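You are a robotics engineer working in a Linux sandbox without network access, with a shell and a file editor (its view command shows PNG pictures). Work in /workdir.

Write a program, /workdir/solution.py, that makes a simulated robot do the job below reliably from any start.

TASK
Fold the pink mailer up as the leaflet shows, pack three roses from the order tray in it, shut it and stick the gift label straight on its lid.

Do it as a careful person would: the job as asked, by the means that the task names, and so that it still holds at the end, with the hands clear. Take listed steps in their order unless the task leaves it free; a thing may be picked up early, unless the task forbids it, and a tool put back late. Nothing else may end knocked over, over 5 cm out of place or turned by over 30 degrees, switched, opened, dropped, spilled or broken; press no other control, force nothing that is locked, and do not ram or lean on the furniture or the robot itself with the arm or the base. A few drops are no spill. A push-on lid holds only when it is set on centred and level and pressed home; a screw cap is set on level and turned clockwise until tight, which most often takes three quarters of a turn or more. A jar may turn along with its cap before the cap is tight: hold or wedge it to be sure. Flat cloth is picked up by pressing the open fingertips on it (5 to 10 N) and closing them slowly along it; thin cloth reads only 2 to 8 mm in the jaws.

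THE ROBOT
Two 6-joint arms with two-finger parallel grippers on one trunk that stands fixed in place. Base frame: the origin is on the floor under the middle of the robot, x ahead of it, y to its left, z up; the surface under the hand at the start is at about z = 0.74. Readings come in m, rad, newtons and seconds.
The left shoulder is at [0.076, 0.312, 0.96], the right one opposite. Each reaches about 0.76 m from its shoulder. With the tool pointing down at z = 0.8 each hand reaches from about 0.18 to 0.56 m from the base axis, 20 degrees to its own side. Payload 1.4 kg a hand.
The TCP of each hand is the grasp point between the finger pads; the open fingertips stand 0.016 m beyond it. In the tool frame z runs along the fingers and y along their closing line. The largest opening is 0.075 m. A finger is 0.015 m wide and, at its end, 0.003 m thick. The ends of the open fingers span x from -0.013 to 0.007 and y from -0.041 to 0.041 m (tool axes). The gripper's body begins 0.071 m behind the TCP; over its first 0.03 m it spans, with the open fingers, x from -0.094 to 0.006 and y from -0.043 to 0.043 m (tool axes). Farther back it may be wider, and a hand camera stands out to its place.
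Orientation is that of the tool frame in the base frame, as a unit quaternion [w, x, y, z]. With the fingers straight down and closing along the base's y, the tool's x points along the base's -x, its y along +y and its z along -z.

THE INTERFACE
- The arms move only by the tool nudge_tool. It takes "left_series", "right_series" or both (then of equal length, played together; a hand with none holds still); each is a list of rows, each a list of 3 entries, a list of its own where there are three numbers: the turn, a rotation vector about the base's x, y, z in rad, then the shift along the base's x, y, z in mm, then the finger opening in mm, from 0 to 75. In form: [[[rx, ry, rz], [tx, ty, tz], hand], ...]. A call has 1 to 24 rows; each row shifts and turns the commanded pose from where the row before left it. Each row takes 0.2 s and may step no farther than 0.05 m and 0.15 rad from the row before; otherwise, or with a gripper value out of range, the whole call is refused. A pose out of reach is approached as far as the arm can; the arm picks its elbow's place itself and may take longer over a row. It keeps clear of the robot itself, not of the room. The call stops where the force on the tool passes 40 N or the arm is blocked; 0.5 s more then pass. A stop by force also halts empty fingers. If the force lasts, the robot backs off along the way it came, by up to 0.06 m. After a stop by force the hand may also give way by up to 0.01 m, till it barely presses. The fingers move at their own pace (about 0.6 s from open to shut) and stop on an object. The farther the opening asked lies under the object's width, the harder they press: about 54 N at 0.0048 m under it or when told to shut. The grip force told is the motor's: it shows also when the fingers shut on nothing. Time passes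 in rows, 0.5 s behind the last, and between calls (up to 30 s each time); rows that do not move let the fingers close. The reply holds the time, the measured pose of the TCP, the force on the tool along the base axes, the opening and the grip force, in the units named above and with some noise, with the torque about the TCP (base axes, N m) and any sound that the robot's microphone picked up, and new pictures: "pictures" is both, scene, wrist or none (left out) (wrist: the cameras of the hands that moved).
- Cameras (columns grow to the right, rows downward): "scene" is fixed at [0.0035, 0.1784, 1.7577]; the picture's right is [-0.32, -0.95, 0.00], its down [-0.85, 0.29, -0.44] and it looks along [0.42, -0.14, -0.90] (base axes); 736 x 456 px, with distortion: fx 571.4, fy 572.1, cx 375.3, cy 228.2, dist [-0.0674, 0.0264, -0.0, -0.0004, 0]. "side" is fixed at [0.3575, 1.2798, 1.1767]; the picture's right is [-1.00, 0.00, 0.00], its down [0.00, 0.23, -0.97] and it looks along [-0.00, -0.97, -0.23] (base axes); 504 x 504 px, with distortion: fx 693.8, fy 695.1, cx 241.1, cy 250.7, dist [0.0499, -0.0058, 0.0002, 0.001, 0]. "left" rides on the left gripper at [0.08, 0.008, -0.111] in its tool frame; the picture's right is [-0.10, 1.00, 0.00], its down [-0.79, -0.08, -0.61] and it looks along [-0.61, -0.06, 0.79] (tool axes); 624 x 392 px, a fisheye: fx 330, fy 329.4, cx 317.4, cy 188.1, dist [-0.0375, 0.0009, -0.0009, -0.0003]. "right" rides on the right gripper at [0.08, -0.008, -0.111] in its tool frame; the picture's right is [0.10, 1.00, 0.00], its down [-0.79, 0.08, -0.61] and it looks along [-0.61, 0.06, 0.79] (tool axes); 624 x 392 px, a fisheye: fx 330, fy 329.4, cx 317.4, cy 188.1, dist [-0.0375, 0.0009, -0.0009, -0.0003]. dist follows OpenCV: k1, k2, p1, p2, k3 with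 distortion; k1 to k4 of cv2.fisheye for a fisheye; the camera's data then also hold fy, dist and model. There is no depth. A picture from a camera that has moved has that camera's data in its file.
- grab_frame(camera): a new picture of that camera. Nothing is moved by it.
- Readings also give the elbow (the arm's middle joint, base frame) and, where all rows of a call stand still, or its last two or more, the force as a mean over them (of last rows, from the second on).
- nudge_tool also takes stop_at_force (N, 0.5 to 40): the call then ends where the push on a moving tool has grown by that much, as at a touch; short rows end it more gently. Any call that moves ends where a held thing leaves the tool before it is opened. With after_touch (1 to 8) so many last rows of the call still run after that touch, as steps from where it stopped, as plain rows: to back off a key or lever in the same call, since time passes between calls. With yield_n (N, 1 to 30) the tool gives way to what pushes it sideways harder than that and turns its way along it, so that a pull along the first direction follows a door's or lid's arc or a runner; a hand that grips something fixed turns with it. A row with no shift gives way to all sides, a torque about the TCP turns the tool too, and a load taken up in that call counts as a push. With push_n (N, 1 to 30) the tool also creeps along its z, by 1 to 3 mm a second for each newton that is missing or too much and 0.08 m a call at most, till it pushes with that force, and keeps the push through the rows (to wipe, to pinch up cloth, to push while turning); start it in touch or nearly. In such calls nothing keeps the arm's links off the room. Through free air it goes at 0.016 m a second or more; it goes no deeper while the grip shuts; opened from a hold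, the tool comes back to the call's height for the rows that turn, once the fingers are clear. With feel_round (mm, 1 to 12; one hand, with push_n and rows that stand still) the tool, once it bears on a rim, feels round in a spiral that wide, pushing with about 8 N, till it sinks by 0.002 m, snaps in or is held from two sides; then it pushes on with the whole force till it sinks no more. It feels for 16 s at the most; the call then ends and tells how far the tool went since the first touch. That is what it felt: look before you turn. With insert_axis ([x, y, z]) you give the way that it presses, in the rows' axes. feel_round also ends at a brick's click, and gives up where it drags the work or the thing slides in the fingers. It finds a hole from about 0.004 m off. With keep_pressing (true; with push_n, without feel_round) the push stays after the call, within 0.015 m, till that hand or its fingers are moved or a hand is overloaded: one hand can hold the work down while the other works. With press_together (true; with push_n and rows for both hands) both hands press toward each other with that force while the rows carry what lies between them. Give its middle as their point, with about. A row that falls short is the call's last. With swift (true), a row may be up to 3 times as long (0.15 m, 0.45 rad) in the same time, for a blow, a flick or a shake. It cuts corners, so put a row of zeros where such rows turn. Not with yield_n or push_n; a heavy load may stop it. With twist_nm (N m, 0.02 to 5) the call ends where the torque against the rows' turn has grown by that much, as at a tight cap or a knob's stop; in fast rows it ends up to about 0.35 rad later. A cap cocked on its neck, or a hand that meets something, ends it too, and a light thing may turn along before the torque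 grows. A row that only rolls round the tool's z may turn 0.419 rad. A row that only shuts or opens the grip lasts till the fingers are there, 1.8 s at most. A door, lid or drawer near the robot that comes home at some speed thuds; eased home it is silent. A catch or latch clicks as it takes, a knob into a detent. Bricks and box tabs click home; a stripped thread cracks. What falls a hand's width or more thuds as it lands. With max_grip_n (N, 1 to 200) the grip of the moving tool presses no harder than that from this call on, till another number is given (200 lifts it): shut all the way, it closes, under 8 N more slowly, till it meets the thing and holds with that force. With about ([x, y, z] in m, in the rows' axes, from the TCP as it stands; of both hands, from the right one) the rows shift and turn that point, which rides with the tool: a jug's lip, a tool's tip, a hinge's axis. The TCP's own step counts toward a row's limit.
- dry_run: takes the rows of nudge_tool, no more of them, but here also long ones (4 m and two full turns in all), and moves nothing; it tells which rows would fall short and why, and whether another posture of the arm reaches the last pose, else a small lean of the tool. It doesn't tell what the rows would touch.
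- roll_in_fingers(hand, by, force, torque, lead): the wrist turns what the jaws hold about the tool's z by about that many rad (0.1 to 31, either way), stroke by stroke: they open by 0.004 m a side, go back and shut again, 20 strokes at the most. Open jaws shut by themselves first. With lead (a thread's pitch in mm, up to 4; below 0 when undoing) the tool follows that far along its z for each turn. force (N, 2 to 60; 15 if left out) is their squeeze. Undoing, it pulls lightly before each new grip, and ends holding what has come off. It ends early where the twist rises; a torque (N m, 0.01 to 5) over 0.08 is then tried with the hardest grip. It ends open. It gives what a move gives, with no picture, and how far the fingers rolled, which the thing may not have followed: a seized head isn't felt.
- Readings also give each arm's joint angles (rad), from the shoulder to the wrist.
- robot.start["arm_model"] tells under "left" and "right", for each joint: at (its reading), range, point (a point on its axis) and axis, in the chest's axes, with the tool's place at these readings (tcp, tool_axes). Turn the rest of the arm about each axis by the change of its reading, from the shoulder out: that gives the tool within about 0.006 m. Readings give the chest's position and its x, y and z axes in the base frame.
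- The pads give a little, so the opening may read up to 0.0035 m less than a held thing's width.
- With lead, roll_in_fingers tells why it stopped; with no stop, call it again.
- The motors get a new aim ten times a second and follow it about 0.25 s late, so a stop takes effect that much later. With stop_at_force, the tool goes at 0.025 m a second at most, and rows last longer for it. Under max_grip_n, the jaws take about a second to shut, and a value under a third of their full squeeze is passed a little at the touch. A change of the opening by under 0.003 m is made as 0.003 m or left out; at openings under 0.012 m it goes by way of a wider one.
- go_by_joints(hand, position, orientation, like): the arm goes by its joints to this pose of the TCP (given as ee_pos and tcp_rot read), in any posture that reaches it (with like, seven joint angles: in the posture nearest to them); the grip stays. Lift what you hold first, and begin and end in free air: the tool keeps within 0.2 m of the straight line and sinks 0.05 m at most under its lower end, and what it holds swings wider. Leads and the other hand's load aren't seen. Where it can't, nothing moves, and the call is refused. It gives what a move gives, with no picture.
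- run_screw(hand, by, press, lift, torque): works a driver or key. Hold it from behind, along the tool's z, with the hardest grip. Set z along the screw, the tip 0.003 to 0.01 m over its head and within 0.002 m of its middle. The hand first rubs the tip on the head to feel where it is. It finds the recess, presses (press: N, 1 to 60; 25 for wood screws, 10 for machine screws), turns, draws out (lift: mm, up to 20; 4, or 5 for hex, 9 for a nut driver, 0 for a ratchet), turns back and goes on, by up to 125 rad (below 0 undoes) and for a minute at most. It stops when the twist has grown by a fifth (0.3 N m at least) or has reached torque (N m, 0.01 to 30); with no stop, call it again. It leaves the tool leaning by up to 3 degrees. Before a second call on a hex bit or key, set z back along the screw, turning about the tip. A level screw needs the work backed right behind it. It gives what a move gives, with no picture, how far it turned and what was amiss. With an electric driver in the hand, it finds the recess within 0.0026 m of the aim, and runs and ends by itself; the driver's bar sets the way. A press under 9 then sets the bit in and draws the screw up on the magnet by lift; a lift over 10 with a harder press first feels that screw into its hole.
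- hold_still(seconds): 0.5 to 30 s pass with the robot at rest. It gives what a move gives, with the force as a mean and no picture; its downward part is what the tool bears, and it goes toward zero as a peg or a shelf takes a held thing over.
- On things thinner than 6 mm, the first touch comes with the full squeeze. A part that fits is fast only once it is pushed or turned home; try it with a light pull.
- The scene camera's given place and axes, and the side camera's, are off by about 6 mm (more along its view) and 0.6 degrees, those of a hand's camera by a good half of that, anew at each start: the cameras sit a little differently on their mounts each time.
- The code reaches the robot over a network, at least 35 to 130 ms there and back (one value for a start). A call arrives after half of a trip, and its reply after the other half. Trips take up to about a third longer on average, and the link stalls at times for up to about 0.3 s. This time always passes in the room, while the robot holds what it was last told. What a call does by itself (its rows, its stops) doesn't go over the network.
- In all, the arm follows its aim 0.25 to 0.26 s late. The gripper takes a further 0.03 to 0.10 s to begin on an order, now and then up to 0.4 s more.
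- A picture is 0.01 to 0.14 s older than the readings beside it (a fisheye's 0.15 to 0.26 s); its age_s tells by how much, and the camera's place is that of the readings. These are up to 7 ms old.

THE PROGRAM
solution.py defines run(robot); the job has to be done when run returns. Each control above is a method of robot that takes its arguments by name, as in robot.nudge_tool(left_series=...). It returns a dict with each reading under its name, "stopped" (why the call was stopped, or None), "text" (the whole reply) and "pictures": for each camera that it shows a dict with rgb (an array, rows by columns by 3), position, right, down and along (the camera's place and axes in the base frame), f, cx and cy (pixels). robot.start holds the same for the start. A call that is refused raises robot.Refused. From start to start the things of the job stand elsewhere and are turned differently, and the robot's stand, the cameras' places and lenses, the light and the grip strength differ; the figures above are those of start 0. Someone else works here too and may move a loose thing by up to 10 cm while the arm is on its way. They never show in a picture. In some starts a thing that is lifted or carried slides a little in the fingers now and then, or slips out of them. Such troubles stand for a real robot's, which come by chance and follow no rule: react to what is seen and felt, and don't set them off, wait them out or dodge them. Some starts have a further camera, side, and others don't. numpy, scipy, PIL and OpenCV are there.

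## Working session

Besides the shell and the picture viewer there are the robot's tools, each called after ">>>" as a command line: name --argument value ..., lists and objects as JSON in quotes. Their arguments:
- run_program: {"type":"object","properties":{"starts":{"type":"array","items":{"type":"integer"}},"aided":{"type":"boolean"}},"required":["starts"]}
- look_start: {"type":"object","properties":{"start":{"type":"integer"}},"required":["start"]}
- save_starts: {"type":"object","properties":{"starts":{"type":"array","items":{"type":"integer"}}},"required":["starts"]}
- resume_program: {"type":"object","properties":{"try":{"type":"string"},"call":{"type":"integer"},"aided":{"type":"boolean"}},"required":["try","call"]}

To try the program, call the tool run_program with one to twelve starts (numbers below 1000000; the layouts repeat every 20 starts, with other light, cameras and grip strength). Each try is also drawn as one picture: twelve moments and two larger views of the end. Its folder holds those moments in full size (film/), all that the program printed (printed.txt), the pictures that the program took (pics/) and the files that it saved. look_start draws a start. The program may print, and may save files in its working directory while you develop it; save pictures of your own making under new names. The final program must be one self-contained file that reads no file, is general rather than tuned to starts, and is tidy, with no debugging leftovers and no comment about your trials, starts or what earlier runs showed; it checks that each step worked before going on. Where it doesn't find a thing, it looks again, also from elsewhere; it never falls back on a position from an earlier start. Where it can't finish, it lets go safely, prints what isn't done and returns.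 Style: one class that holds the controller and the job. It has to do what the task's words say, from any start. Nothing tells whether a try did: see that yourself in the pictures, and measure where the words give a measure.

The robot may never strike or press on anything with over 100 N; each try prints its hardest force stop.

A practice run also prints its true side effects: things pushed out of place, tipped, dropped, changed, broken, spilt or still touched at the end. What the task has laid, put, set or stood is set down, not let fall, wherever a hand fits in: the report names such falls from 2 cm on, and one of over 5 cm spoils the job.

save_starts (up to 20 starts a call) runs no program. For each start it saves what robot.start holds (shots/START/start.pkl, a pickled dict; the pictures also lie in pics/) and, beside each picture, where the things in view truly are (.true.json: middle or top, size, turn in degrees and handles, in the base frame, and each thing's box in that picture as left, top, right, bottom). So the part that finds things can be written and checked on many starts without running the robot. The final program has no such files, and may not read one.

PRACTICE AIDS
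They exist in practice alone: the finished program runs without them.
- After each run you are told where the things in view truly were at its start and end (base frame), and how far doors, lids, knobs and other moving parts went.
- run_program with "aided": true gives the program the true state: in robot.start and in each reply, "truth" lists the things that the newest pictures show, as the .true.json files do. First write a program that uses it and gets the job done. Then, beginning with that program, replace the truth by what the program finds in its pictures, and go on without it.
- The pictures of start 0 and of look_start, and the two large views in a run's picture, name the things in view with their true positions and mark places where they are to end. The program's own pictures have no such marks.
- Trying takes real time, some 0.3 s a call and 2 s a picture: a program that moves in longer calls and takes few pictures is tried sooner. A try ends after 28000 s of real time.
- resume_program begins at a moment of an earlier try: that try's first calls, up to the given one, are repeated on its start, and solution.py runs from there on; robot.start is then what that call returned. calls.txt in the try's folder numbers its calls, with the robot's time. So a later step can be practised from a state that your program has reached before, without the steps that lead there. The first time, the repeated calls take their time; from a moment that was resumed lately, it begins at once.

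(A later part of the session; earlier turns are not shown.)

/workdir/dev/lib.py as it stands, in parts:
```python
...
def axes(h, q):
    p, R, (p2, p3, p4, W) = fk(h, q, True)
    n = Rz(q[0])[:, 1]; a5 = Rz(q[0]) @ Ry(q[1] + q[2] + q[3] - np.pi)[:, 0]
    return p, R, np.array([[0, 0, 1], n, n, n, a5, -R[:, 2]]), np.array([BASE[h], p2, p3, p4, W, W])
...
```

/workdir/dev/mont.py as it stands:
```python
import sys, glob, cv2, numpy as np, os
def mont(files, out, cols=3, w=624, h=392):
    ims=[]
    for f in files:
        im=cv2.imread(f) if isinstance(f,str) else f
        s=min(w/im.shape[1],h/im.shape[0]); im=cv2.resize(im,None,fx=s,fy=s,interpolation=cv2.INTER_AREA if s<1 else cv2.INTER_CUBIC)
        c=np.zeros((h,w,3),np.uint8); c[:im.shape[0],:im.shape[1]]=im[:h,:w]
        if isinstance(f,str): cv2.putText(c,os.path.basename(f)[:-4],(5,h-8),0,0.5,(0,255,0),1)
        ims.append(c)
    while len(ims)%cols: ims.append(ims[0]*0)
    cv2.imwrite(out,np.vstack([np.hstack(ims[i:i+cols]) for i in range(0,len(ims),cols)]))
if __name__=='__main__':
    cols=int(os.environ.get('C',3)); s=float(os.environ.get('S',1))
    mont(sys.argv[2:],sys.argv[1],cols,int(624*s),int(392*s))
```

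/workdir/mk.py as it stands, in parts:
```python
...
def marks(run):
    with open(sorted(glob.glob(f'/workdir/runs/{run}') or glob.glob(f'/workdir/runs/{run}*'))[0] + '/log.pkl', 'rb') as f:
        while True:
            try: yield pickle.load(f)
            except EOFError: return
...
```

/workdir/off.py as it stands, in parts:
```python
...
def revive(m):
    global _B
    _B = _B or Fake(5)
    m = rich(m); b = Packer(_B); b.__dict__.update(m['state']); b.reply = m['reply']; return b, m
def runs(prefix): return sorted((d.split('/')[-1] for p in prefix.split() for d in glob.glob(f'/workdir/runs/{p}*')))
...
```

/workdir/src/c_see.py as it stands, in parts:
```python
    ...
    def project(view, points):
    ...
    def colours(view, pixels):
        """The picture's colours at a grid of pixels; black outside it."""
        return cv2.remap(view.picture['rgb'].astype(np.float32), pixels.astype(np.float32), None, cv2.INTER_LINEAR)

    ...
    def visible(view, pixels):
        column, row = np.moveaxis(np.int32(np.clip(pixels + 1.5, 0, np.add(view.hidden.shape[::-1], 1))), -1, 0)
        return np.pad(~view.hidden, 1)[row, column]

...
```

```bash
cd /workdir && cat exp/x26.py exp/x27.py exp/x28.py; cut -c1-200 runs/068*/log.txt | tail -22; python3 - <<'E'
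import json,glob
j=json.load(open(glob.glob('/workdir/shots/5/pics/*scene.true.json')[0])); j=j['things'] if isinstance(j,dict) else j
for t in j:
    if t['name'] in ('gift label','rose','label feeder','order tray','pink mailer inside'): print(t)
E
```

```text
class Exp(Dev):
    def exp(s):
        def go(h, *P, **k):
            k['pictures'] = 'wrist' if 'tag' in k else 'none'
            if not s.go(h, *P, **k): s.go(h, P[-1], **k)
        h = RIGHT; s.release(LEFT, 50); go(LEFT, s.at(LEFT, (-40, 260, 200))); go(h, s.aside(h)); s.snap('scene')
        t = s.things['gift label']; s.say(t); s.say([(k, v) for k, v in s.things.items() if not k.startswith(('pink', 'rose', 'gift'))])
        s.box = (s.origin, s.yaw); s.origin = np.array(t['centre']); s.yaw = np.radians(t['yaw'] + 90)
        go(h, s.at(h, (-20, 0, 80), gap=75), tag='above')
        go(h, s.at(h, (-20, 0, 25), gap=75), tag='above')
        go(h, s.at(h, (-40, -70, 60), (0, 0, -45), gap=60), s.at(h, (-30, -60, 0), (0, -10, -80), gap=60), tag='side')
        s.snap('scene'); s.snap('side')
class Exp(Dev):
    def news(s):
        t = s.things['gift label']; f = s.things['label feeder']
        return f"L={s.to_mailer(np.array(t['centre'])).round().tolist()} {t['yaw'] + 90 - np.degrees(s.yaw):.0f} tilt {t['tilt']} {t['size']} {t['foot_top_z']} F={f['centre']}"
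    def exp(s):
        def go(h, *P, **k):
            k['pictures'] = 'wrist' if 'tag' in k else 'none'
            if not s.go(h, *P, **k): s.go(h, P[-1], **k)
        h = RIGHT; s.box = (np.array([.402, .023, .74]), np.radians(-4))
        def G(u, z, gap=0, lean=60, speed=10):
            return s.turned(s.at(h, (u, 0, z), (90, 0, 25), gap, speed=speed), 1, -lean, (u, 0, z))
        go(h, s.at(h, (-60, 0, 70), (45, -25, 10), 30), G(-70, 25, 24, speed=25), G(-24, -1, 24), tag='straddle'); s.snap('side')
        go(h, G(-24, -1), hold=5, max_grip_n=30, tag='grip'); s.snap('side')
        for u, z in ((-23, 8), (-21, 17), (-17, 28), (-12, 45), (-12, 80)):
            go(h, G(u, z, speed=4), tag='peel'); s.snap('side')
        s.origin, s.yaw = s.box
        go(h, G(-25, 130, speed=25), tag='over'); s.snap('side')
class Exp(Dev):
    def news(s):
        t = s.things['gift label']; f = s.things['label feeder']
        return f"L={s.to_mailer(np.array(t['centre'])).round().tolist()} {t['yaw'] + 90 - np.degrees(s.yaw):.0f} tilt {t['tilt']} {t['size']} {t['foot_top_z']} F={f['centre']}"
    def exp(s):
        def go(h, *P, **k):
            k['pictures'] = 'wrist' if 'tag' in k else 'none'
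            if not s.go(h, *P, **k): s.go(h, P[-1], **k)
        h = RIGHT; s.box = (np.array([.402, .023, .74]), np.radians(-4))
        def G(u, z, gap=0, lean=60, speed=10):
            return s.turned(s.at(h, (u, 0, z), (90, 0, 25), gap, speed=speed), 1, -lean, (u, 0, z))
        o = LEFT
        def P(u, v, z, f=0, gap=24, speed=15): return s.at(o, (u, v, z), (0, 5, 20), gap, (0, 0, -f), speed=speed)
        go(h, G(-13, 100), G(-13, 93, speed=4), tag='touch'); go(h, G(-18, 80, speed=4), G(-21, 69, speed=4), tag='lay'); s.snap('side')
        go(o, P(20, 120, 130, speed=30), P(22, 0, 90), tag='near'); go(o, P(22, 0, 64), P(22, 0, 63, 6, speed=4), hold=3, tag='press'); s.snap('side')
        go(h, G(-21, 71, 12), hold=3, tag='open'); s.snap('side')
        go(h, G(-33, 74, 12, speed=3), tag='draw'); s.snap('side');  go(h, G(-48, 76, 12, speed=3), tag='draw'); s.snap('side')
        go(h, G(-60, 100, 12), s.at(h, (-60, 150, 150), (45, -30, 25)), s.aside(h), tag='away'); s.snap('side')
        go(o, P(22, 0, 64), P(22, 0, 90), tag='up'); s.snap('side')
        for u in (0, -15, -30): go(o, P(u, 0, 80), P(u, 0, 64), P(u, 0, 63, 6, speed=4), P(u, 0, 63, 6), P(u, 0, 63, 6), P(u, 0, 64), P(u, 0, 80), tag='dab')
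        go(o, P(0, 0, 120, gap=75), tag='see'); s.snap('side'); go(o, s.aside(o))
254 touch r [-13,0,91] d=[0,0,-2] F=[-2,-1,2] g=0.3 L=[11.0,-3.0,79.0] 0 tilt 30 [0.05,0.075,0.0] [0.8,0.839] F=[0.461,-0.387,0.777]
255 lay r [-21,-2,67] d=[0,-2,-2] F=[1,0,3] g=0.3 L=[6.0,-5.0,66.0] 0 tilt 2 [0.05,0.075,0.0] [0.799,0.814] F=[0.461,-0.387,0.777]
256 snap side L=[6.0, -5.0, 66.0] 0 tilt 2 [0.05, 0.075, 0.0] [0.799, 0.814] F=[0.461, -0.387, 0.777]
257 near l [19,3,91] d=[-3,3,1] F=[-6,3,-1] g=24.0 L=[6.0,-5.0,66.0] 0 tilt 2 [0.05,0.075,0.0] [0.799,0.814] F=[0.461,-0.387,0.777]
258 press l [14,4,63] d=[-8,4,0] F=[2,1,10] g=23.8 L=[6.0,-5.0,66.0] 0 tilt 4 [0.05,0.075,0.0] [0.798,0.814] F=[0.461,-0.387,0.777]
259 snap side L=[6.0, -5.0, 66.0] 0 tilt 4 [0.05, 0.075, 0.0] [0.798, 0.814] F=[0.461, -0.387, 0.777]
260 open r [-19,-2,69] d=[2,-2,-2] F=[2,2,-4] g=12.2 L=[5.0,-6.0,64.0] 0 tilt 2 [0.05,0.075,0.0] [0.798,0.81] F=[0.461,-0.387,0.777]
261 snap side L=[5.0, -6.0, 64.0] 0 tilt 2 [0.05, 0.075, 0.0] [0.798, 0.81] F=[0.461, -0.387, 0.777]
262 draw r [-32,1,74] d=[1,1,0] F=[2,0,-4] g=12.2 L=[4.0,-6.0,59.0] 0 tilt 2 [0.05,0.075,0.0] [0.798,0.801] F=[0.461,-0.387,0.777]
263 snap side L=[4.0, -6.0, 59.0] 0 tilt 2 [0.05, 0.075, 0.0] [0.798, 0.801] F=[0.461, -0.387, 0.777]
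264 draw r [-47,-1,75] d=[1,-1,-1] F=[1,1,-4] g=12.2 L=[4.0,-6.0,59.0] 0 tilt 2 [0.05,0.075,0.0] [0.798,0.801] F=[0.461,-0.387,0.777]
265 snap side L=[4.0, -6.0, 59.0] 0 tilt 2 [0.05, 0.075, 0.0] [0.798, 0.801] F=[0.461, -0.387, 0.777]
266 away r [13,-205,179] d=[3,0,-1] F=[-6,1,-1] g=0.9 L=[4.0,-6.0,59.0] 0 tilt 2 [0.05,0.075,0.0] [0.798,0.801] F=[0.461,-0.387,0.777]
267 snap side L=[4.0, -6.0, 59.0] 0 tilt 2 [0.05, 0.075, 0.0] [0.798, 0.801] F=[0.461, -0.387, 0.777]
268 up l [19,2,86] d=[-3,2,-4] F=[0,0,-4] g=24.0 L=[4.0,-6.0,58.0] 0 tilt 3 [0.05,0.075,0.0] [0.796,0.8] F=[0.461,-0.387,0.777]
269 snap side L=[4.0, -6.0, 58.0] 0 tilt 3 [0.05, 0.075, 0.0] [0.796, 0.8] F=[0.461, -0.387, 0.777]
270 dab l [-2,4,76] d=[-2,4,-4] F=[0,0,-3] g=24.0 L=[4.0,-6.0,58.0] 0 tilt 3 [0.05,0.075,0.0] [0.796,0.8] F=[0.461,-0.387,0.777]
271 dab l [-18,2,77] d=[-3,2,-3] F=[-1,0,-2] g=24.0 L=[4.0,-6.0,58.0] 0 tilt 3 [0.05,0.075,0.0] [0.796,0.8] F=[0.461,-0.387,0.777]
272 dab l [-33,4,76] d=[-3,4,-4] F=[0,0,-2] g=24.0 L=[4.0,-6.0,58.0] 0 tilt 3 [0.05,0.075,0.0] [0.796,0.8] F=[0.461,-0.387,0.777]
273 see l [-2,2,119] d=[-2,2,-1] F=[-6,2,-1] g=72.6 L=[4.0,-6.0,58.0] 0 tilt 3 [0.05,0.075,0.0] [0.796,0.8] F=[0.461,-0.387,0.777]
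274 snap side L=[4.0, -6.0, 58.0] 0 tilt 3 [0.05, 0.075, 0.0] [0.796, 0.8] F=[0.461, -0.387, 0.777]
275 near() l [7,207,178] d=[-3,2,-2] F=[-5,-2,-1] g=0.0 L=[4.0,-6.0,58.0] 0 tilt 3 [0.05,0.075,0.0] [0.796,0.8] F=[0.461,-0.387,0.777]
{'name': 'rose', 'centre': [0.431, 0.299, 0.769], 'size': [0.045, 0.045, 0.05], 'yaw': -173.0, 'tilt': 0, 'foot_top_z': [0.744, 0.794], 'box': [358, 364, 374, 382]}
{'name': 'pink mailer inside', 'top': [0.379, -0.075, 0.743], 'size': [0.132, 0.081], 'yaw': -93.0}
{'name': 'rose', 'centre': [0.396, 0.232, 0.769], 'size': [0.045, 0.045, 0.05], 'yaw': 117.0, 'tilt': 0, 'foot_top_z': [0.744, 0.794], 'box': [368, 338, 384, 355]}
{'name': 'rose', 'centre': [0.507, 0.288, 0.769], 'size': [0.045, 0.045, 0.05], 'yaw': -103.0, 'tilt': 0, 'foot_top_z': [0.744, 0.794], 'box': [328, 362, 346, 380]}
{'name': 'gift label', 'centre': [0.42, -0.405, 0.815], 'size': [0.05, 0.075, 0.0], 'yaw': -66.0, 'tilt': 0, 'foot_top_z': [0.815, 0.816], 'box': [339, 116, 368, 140]}
```

```bash
cd /workdir && ls runs/068*/ runs/068*/film; ls tmp/*.png pics | head -50
```

```text
runs/068_start5/:
calls.txt
film
film.png
log.pkl
log.txt
pics
printed.txt
solution.py

runs/068_start5/film:
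00_614s.png
01_614s.png
02_614s.png
03_647s.png
04_647s.png
05_647s.png
06_647s.png
07_647s.png
08_647s.png
09_674s.png
10_674s.png
11_674s.png
tmp/a.png
tmp/b.png
tmp/sc0.png
tmp/sc12.png
tmp/sc18.png
tmp/sc6.png

pics:
```

```bash
cd /workdir && cat exp/x24.py exp/x25.py; cut -c1-170 runs/065*/log.txt | tail -22; ls runs/068*/pics | tail -8
```

```text
class Exp(Dev):
    def exp(s):
        def go(h, *P, **k):
            k['pictures'] = 'wrist' if 'tag' in k else 'none'
            if not s.go(h, *P, **k): s.go(h, P[-1], **k)
        def w(h, z, gap, f=0, speed=25, u=-22): return s.at(h, (u, 85, z), (0, -38, 0), gap, (0, 0, -f), speed=speed)
        def free(h):
            go(h, w(h, 38, 0)); go(h, w(h, 38, 26), w(h, 38, 26), w(h, 85, 26, u=-40), s.at(h, (-40, 125, 90), (20, -30, 25)), s.at(h, (0, 100, 80), (75, -15, 30)), s.at(h, (0, 87, 68), (75, -15, 30), speed=12))
            c = np.zeros(3); p = np.array([0, 86, 68.])
            for _ in range(2):
                c += (p - s.tip(h)) * [0, 1, 0]; go(h, s.at(h, p + c, (75, -15, 30)), tag='servo')
            p = p + c - [0, 0, 7]
            go(h, s.at(h, p, (75, -15, 30), speed=4), s.at(h, p, (75, -15, 30), force=(0, 0, -12), speed=4), tag='press')
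        s.sync(); free(LEFT); h = RIGHT; s.snap('side'); s.sync(); l = s.fold['lid']; t = s.fold['tuck']
        def lid(a, push=0., off=2, r=88, speed=8):
            c, sn = s.unit(a)
            return s.at(h, s.spot('lid', (111.3 + r, 8, -off), {'lid': a}), (-90, np.interp(a, (0, 60), (22, 0)), 30), 0, push * (np.array([-c, 0, -sn]) + .8 * np.array([sn, 0, -c]) * (a < 45)), speed=speed)
        go(h, s.at(h, (110, 150, 190), (-45, 15, 30)), s.at(h, (115, 20, 170), (-90, 22, 30)), lid(l, off=25, speed=25), lid(l, off=4))
        for a, p in ((5, 1), (20, 1.2), (40, 1), (60, .7), (78, .5)):
            go(h, lid(a, p), tag='lid%d' % a)
        go(h, s.way[h], hold=10); go(h, lid(50), lid(35), tag='up'); s.snap('side'); s.sync(); l = s.fold['lid']; t = s.fold['tuck']
        if l < 25: return
        def R(lid, tuck, gap, push=0., off=1., radius=27, speed=6, lean=-15):
            p, q = s.spot('tuck', [(215.5 + radius, 8, -off), (215.5 + radius, 8, 1 - off)], {'lid': lid, 'tuck': tuck})
            return s.at(h, p, (-90, lean, 30), gap, (q - p) * push, -1, speed)
        go(h, R(l, t, 60, off=40, speed=20), R(l, t, 60, off=6, speed=12))
        for a in ((l, t, 60, .3), (l, 85, 60, .6), (l + 3, 100, 60, .8), (52, 113, 60, 1), (62, 113, 60, 1), (68, 113, 60, 1), (74, 110, 60, 1)):
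            go(h, R(*a), tag=str(np.round(a).tolist())); s.snap('side')
class Exp(Dev):
    def exp(s):
        def go(h, *P, **k):
            k['pictures'] = 'wrist' if 'tag' in k else 'none'
            if not s.go(h, *P, **k): s.go(h, P[-1], **k)
        h = RIGHT
        def R(lid, tuck, gap=50, off=1., radius=25, speed=6, lean=-15):
            p, q = s.spot('tuck', [(215.5 + radius, 8, -off), (215.5 + radius, 8, 1 - off)], {'lid': lid, 'tuck': tuck})
            return s.at(h, p, (-90, lean, 30), gap, (q - p) * (tuck - 65) / 25, -1, speed)
        for a in ((44, 110), (50, 115), (58, 115), (66, 115), (72, 112)):
            go(h, R(*a), tag=str(np.round(a).tolist()))
        s.snap('side')
        def L(a, lean, push=0., r=60, gap=50, off=1):
            return s.at(h, s.spot('lid', (111.3 + r, 8, -off), {'lid': a}), (-90, lean, 30), gap, (0, 0, -push), 1, 6)
        go(h, L(75, 10, 1.5, gap=60), tag='roll'); s.snap('side'); go(h, L(82, 10, 2, gap=60), tag='82'); go(h, L(90, 10, 4, gap=60), tag='90'); s.snap('side')
        go(h, L(90, 10, 10, gap=60), hold=10, tag='push'); go(h, L(90, 10, gap=60), L(90, 10, gap=60, off=50), tag='off'); s.snap('side')
        s.reply = s.robot.hold_still(seconds=5); s.snap('side')
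217 [44,110] r [-38,-10,113] d=[-4,-2,2] F=[-2,-1,3] g=50.2 l=45 tk=96
218 [50,115] r [-41,-10,103] d=[-4,-2,2] F=[-3,-1,4] g=50.2 l=50 tk=102
219 [58,115] r [-44,-9,91] d=[-3,-1,4] F=[-2,-1,4] g=50.2 l=58 tk=104
220 [66,115] r [-47,-10,78] d=[-2,-2,3] F=[-2,-2,4] g=50.2 l=65 llw=94
221 [72,112] r [-49,-10,69] d=[-2,-2,5] F=[-1,-2,6] g=50.3 l=70 tk=105
222 snap side 
223 roll r [11,-7,80] d=[16,1,5] F=[-3,-2,1] g=58.1 l=68 tk=102
224 snap side 
225 82 r [10,-7,80] d=[16,1,11] F=[1,0,7] g=58.0 
226 90 r [5,-7,64] d=[12,1,4] F=[2,0,5] g=58.0 bw=91 l=88 tk=92
227 snap side 
228 push r [4,-8,59] d=[11,0,-1] F=[1,-2,11] g=58.0 l=91 llw=93 tk=88
229 off r [-5,-8,107] d=[3,0,-3] F=[1,-1,-2] g=58.0 
230 snap side 
232 snap side 
340_left.json
340_left.png
341_left.json
341_left.png
342_left.json
342_left.png
343_side.json
343_side.png
```

View /workdir/runs/068_start5/film.png

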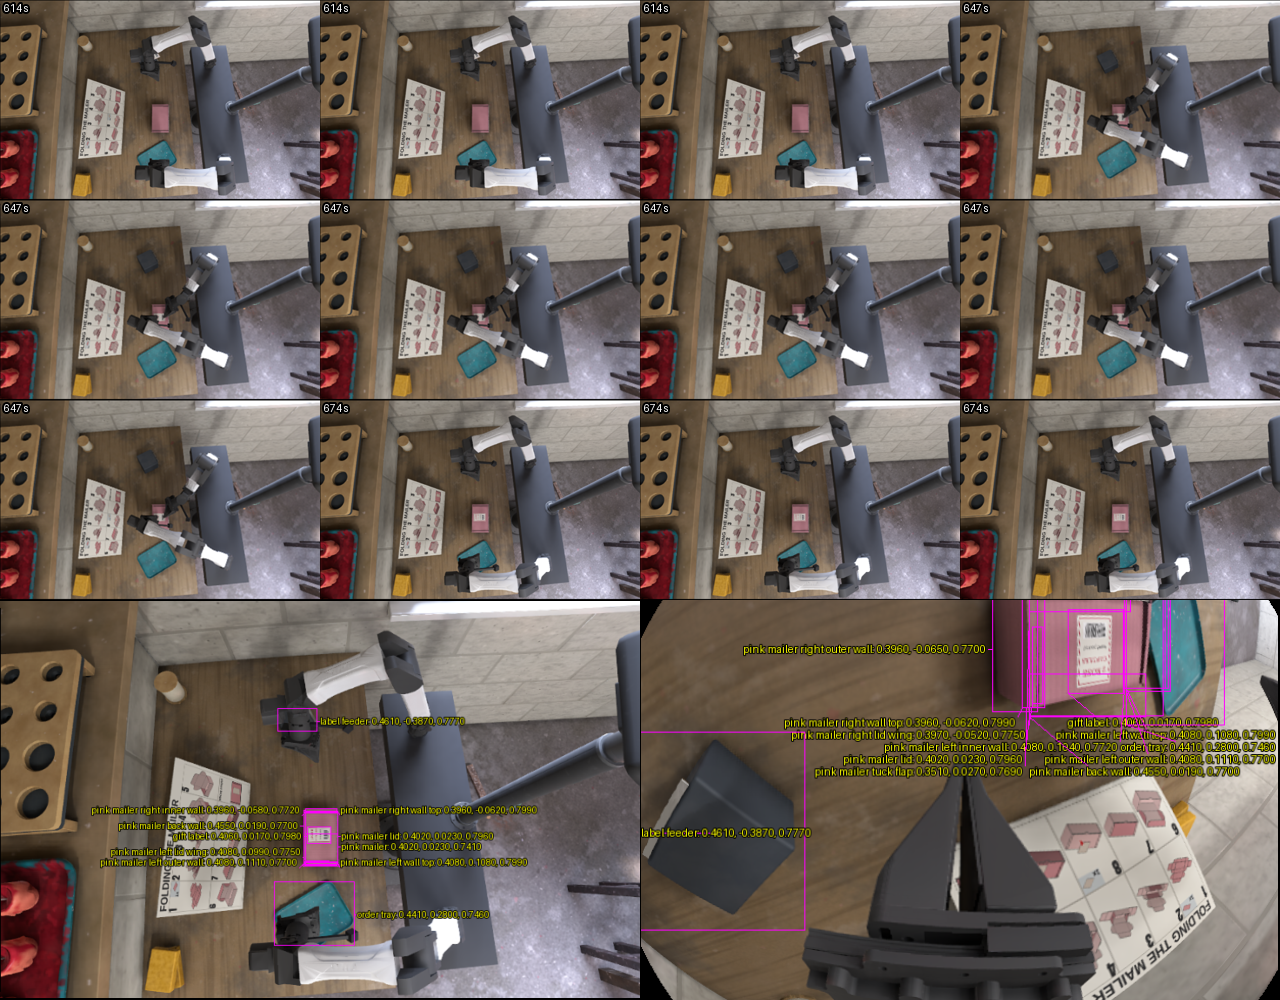

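```bash
cd /workdir && ls runs | head -5; ls runs/002*/pics | head -30; cat > tmp/l.py <<'E'
from off import *
best = []
for run in runs('074'):
    for m in marks(run):
        if m['tag'] == 'fit':
            b, m = revive(m); t = b.things['leaflet']
            y, z = np.meshgrid(np.arange(.215, -.215, -.0005), np.arange(.30, 0, -.0005))
            P = t.middle + np.dstack([0 * y - .1, y, z - .3]) @ t.axes.T
            for v in m['views'][:2]:
                px = b.project(v, P); vis = b.visible(v, px).mean(); area = cv2.contourArea(np.float32([px[0, 0], px[0, -1], px[-1, -1], px[-1, 0]]))
                best.append((vis ** 3 * area, b.colours(v, px)[..., ::-1])); best = sorted(best, key=lambda x: -x[0])[:1]
cv2.imwrite('tmp/a.png', best[0][1])
E
./py tmp/l.py
```

```text
002_start5
003_start5
004_start15
004_start17
004_start5
000_left.json
000_left.png
000_right.json
000_right.png
000_scene.json
000_scene.png
000_side.json
000_side.png
001_left.json
001_left.png
001_right.json
001_right.png
002_right.json
002_right.png
006_right.json
006_right.png
007_right.json
007_right.png
008_right.json
008_right.png
010_left.json
010_left.png
010_right.json
010_right.png
010_scene.json
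010_scene.png
011_left.json
011_left.png
014_left.json
014_left.png[ WARN:0@4.436] global loadsave.cpp:1063 imwrite_ Unsupported depth image for selected encoder is fallbacked to CV_8U.
```

View /workdir/tmp/a.png

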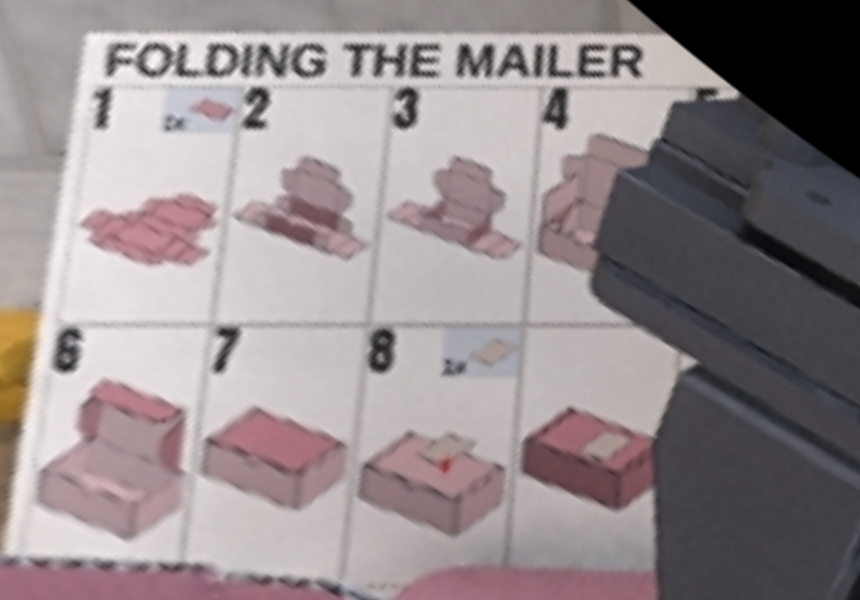

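```bash
cd /workdir && cut -c1-170 runs/067*/log.txt | grep -v snap | tail -12; R=067 C=4 S=0.6 ./mo right 9; ls runs/067*/pics | grep png | tr '\n' ' '; grep -o "label feeder.*" runs/066*/log.txt | cut -c1-300
```

```text
238 straddle r [-27,1,-3] d=[-3,1,-2] F=[-1,2,1] g=27.0 L=[0.0,0.0,0.0] -0 tilt 0 [0.05,0.075,0.0] [0.815,0.816] F=[0.461,-0.387,0.777]
240 grip r [-23,1,10] d=[1,1,11] F=[-3,1,4] g=0.3 L=[3.0,-1.0,7.0] -2 tilt 3 [0.05,0.075,0.0] [0.815,0.83] F=[0.461,-0.387,0.777]
242 peel r [-23,1,11] d=[0,1,3] F=[-1,-2,-2] g=0.3 L=[3.0,-1.0,8.0] -2 tilt 5 [0.05,0.075,0.0] [0.815,0.831] F=[0.461,-0.387,0.777]
244 peel r [-19,-2,21] d=[2,-2,4] F=[-1,-1,-2] g=0.3 L=[7.0,-4.0,12.0] -1 tilt 17 [0.05,0.075,0.0] [0.815,0.839] F=[0.461,-0.387,0.777]
246 peel r [-15,-3,30] d=[2,-3,2] F=[-2,0,-2] g=0.3 L=[8.0,-5.0,17.0] -1 tilt 27 [0.05,0.075,0.0] [0.815,0.849] F=[0.461,-0.387,0.777]
248 peel r [-10,-3,48] d=[2,-3,3] F=[0,0,-2] g=0.3 L=[12.0,-5.0,32.0] -1 tilt 33 [0.05,0.075,0.0] [0.826,0.867] F=[0.461,-0.387,0.777]
250 peel r [-10,-2,82] d=[2,-2,2] F=[-1,1,-3] g=0.3 L=[12.0,-5.0,66.0] -1 tilt 33 [0.05,0.075,0.0] [0.861,0.901] F=[0.461,-0.387,0.777]
252 over r [-24,2,133] d=[1,2,3] F=[-1,-3,1] g=0.3 L=[-1.0,-1.0,119.0] 0 tilt 33 [0.05,0.075,0.0] [0.838,0.88] F=[0.461,-0.387,0.777]
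303_right.png 304_right.png 305_side.png 306_right.png 307_side.png 308_right.png 309_side.png 310_right.png 311_side.png 312_right.png 313_side.png 314_right.png 315_side.png 316_right.png 317_side.png 318_right.png 320_side.png label feeder', {'name': 'label feeder', 'centre': [0.461, -0.387, 0.777], 'size': [0.12, 0.118, 0.075], 'yaw': -66.0, 'tilt': 0, 'foot_top_z': [0.74, 0.815]}), ('order tray', {'name': 'order tray', 'centre': [0.441, 0.28, 0.746], 'size': [0.16, 0.22, 0.013], 'yaw': -63.0, 'tilt': 0, 'foot_top_z': [0
```

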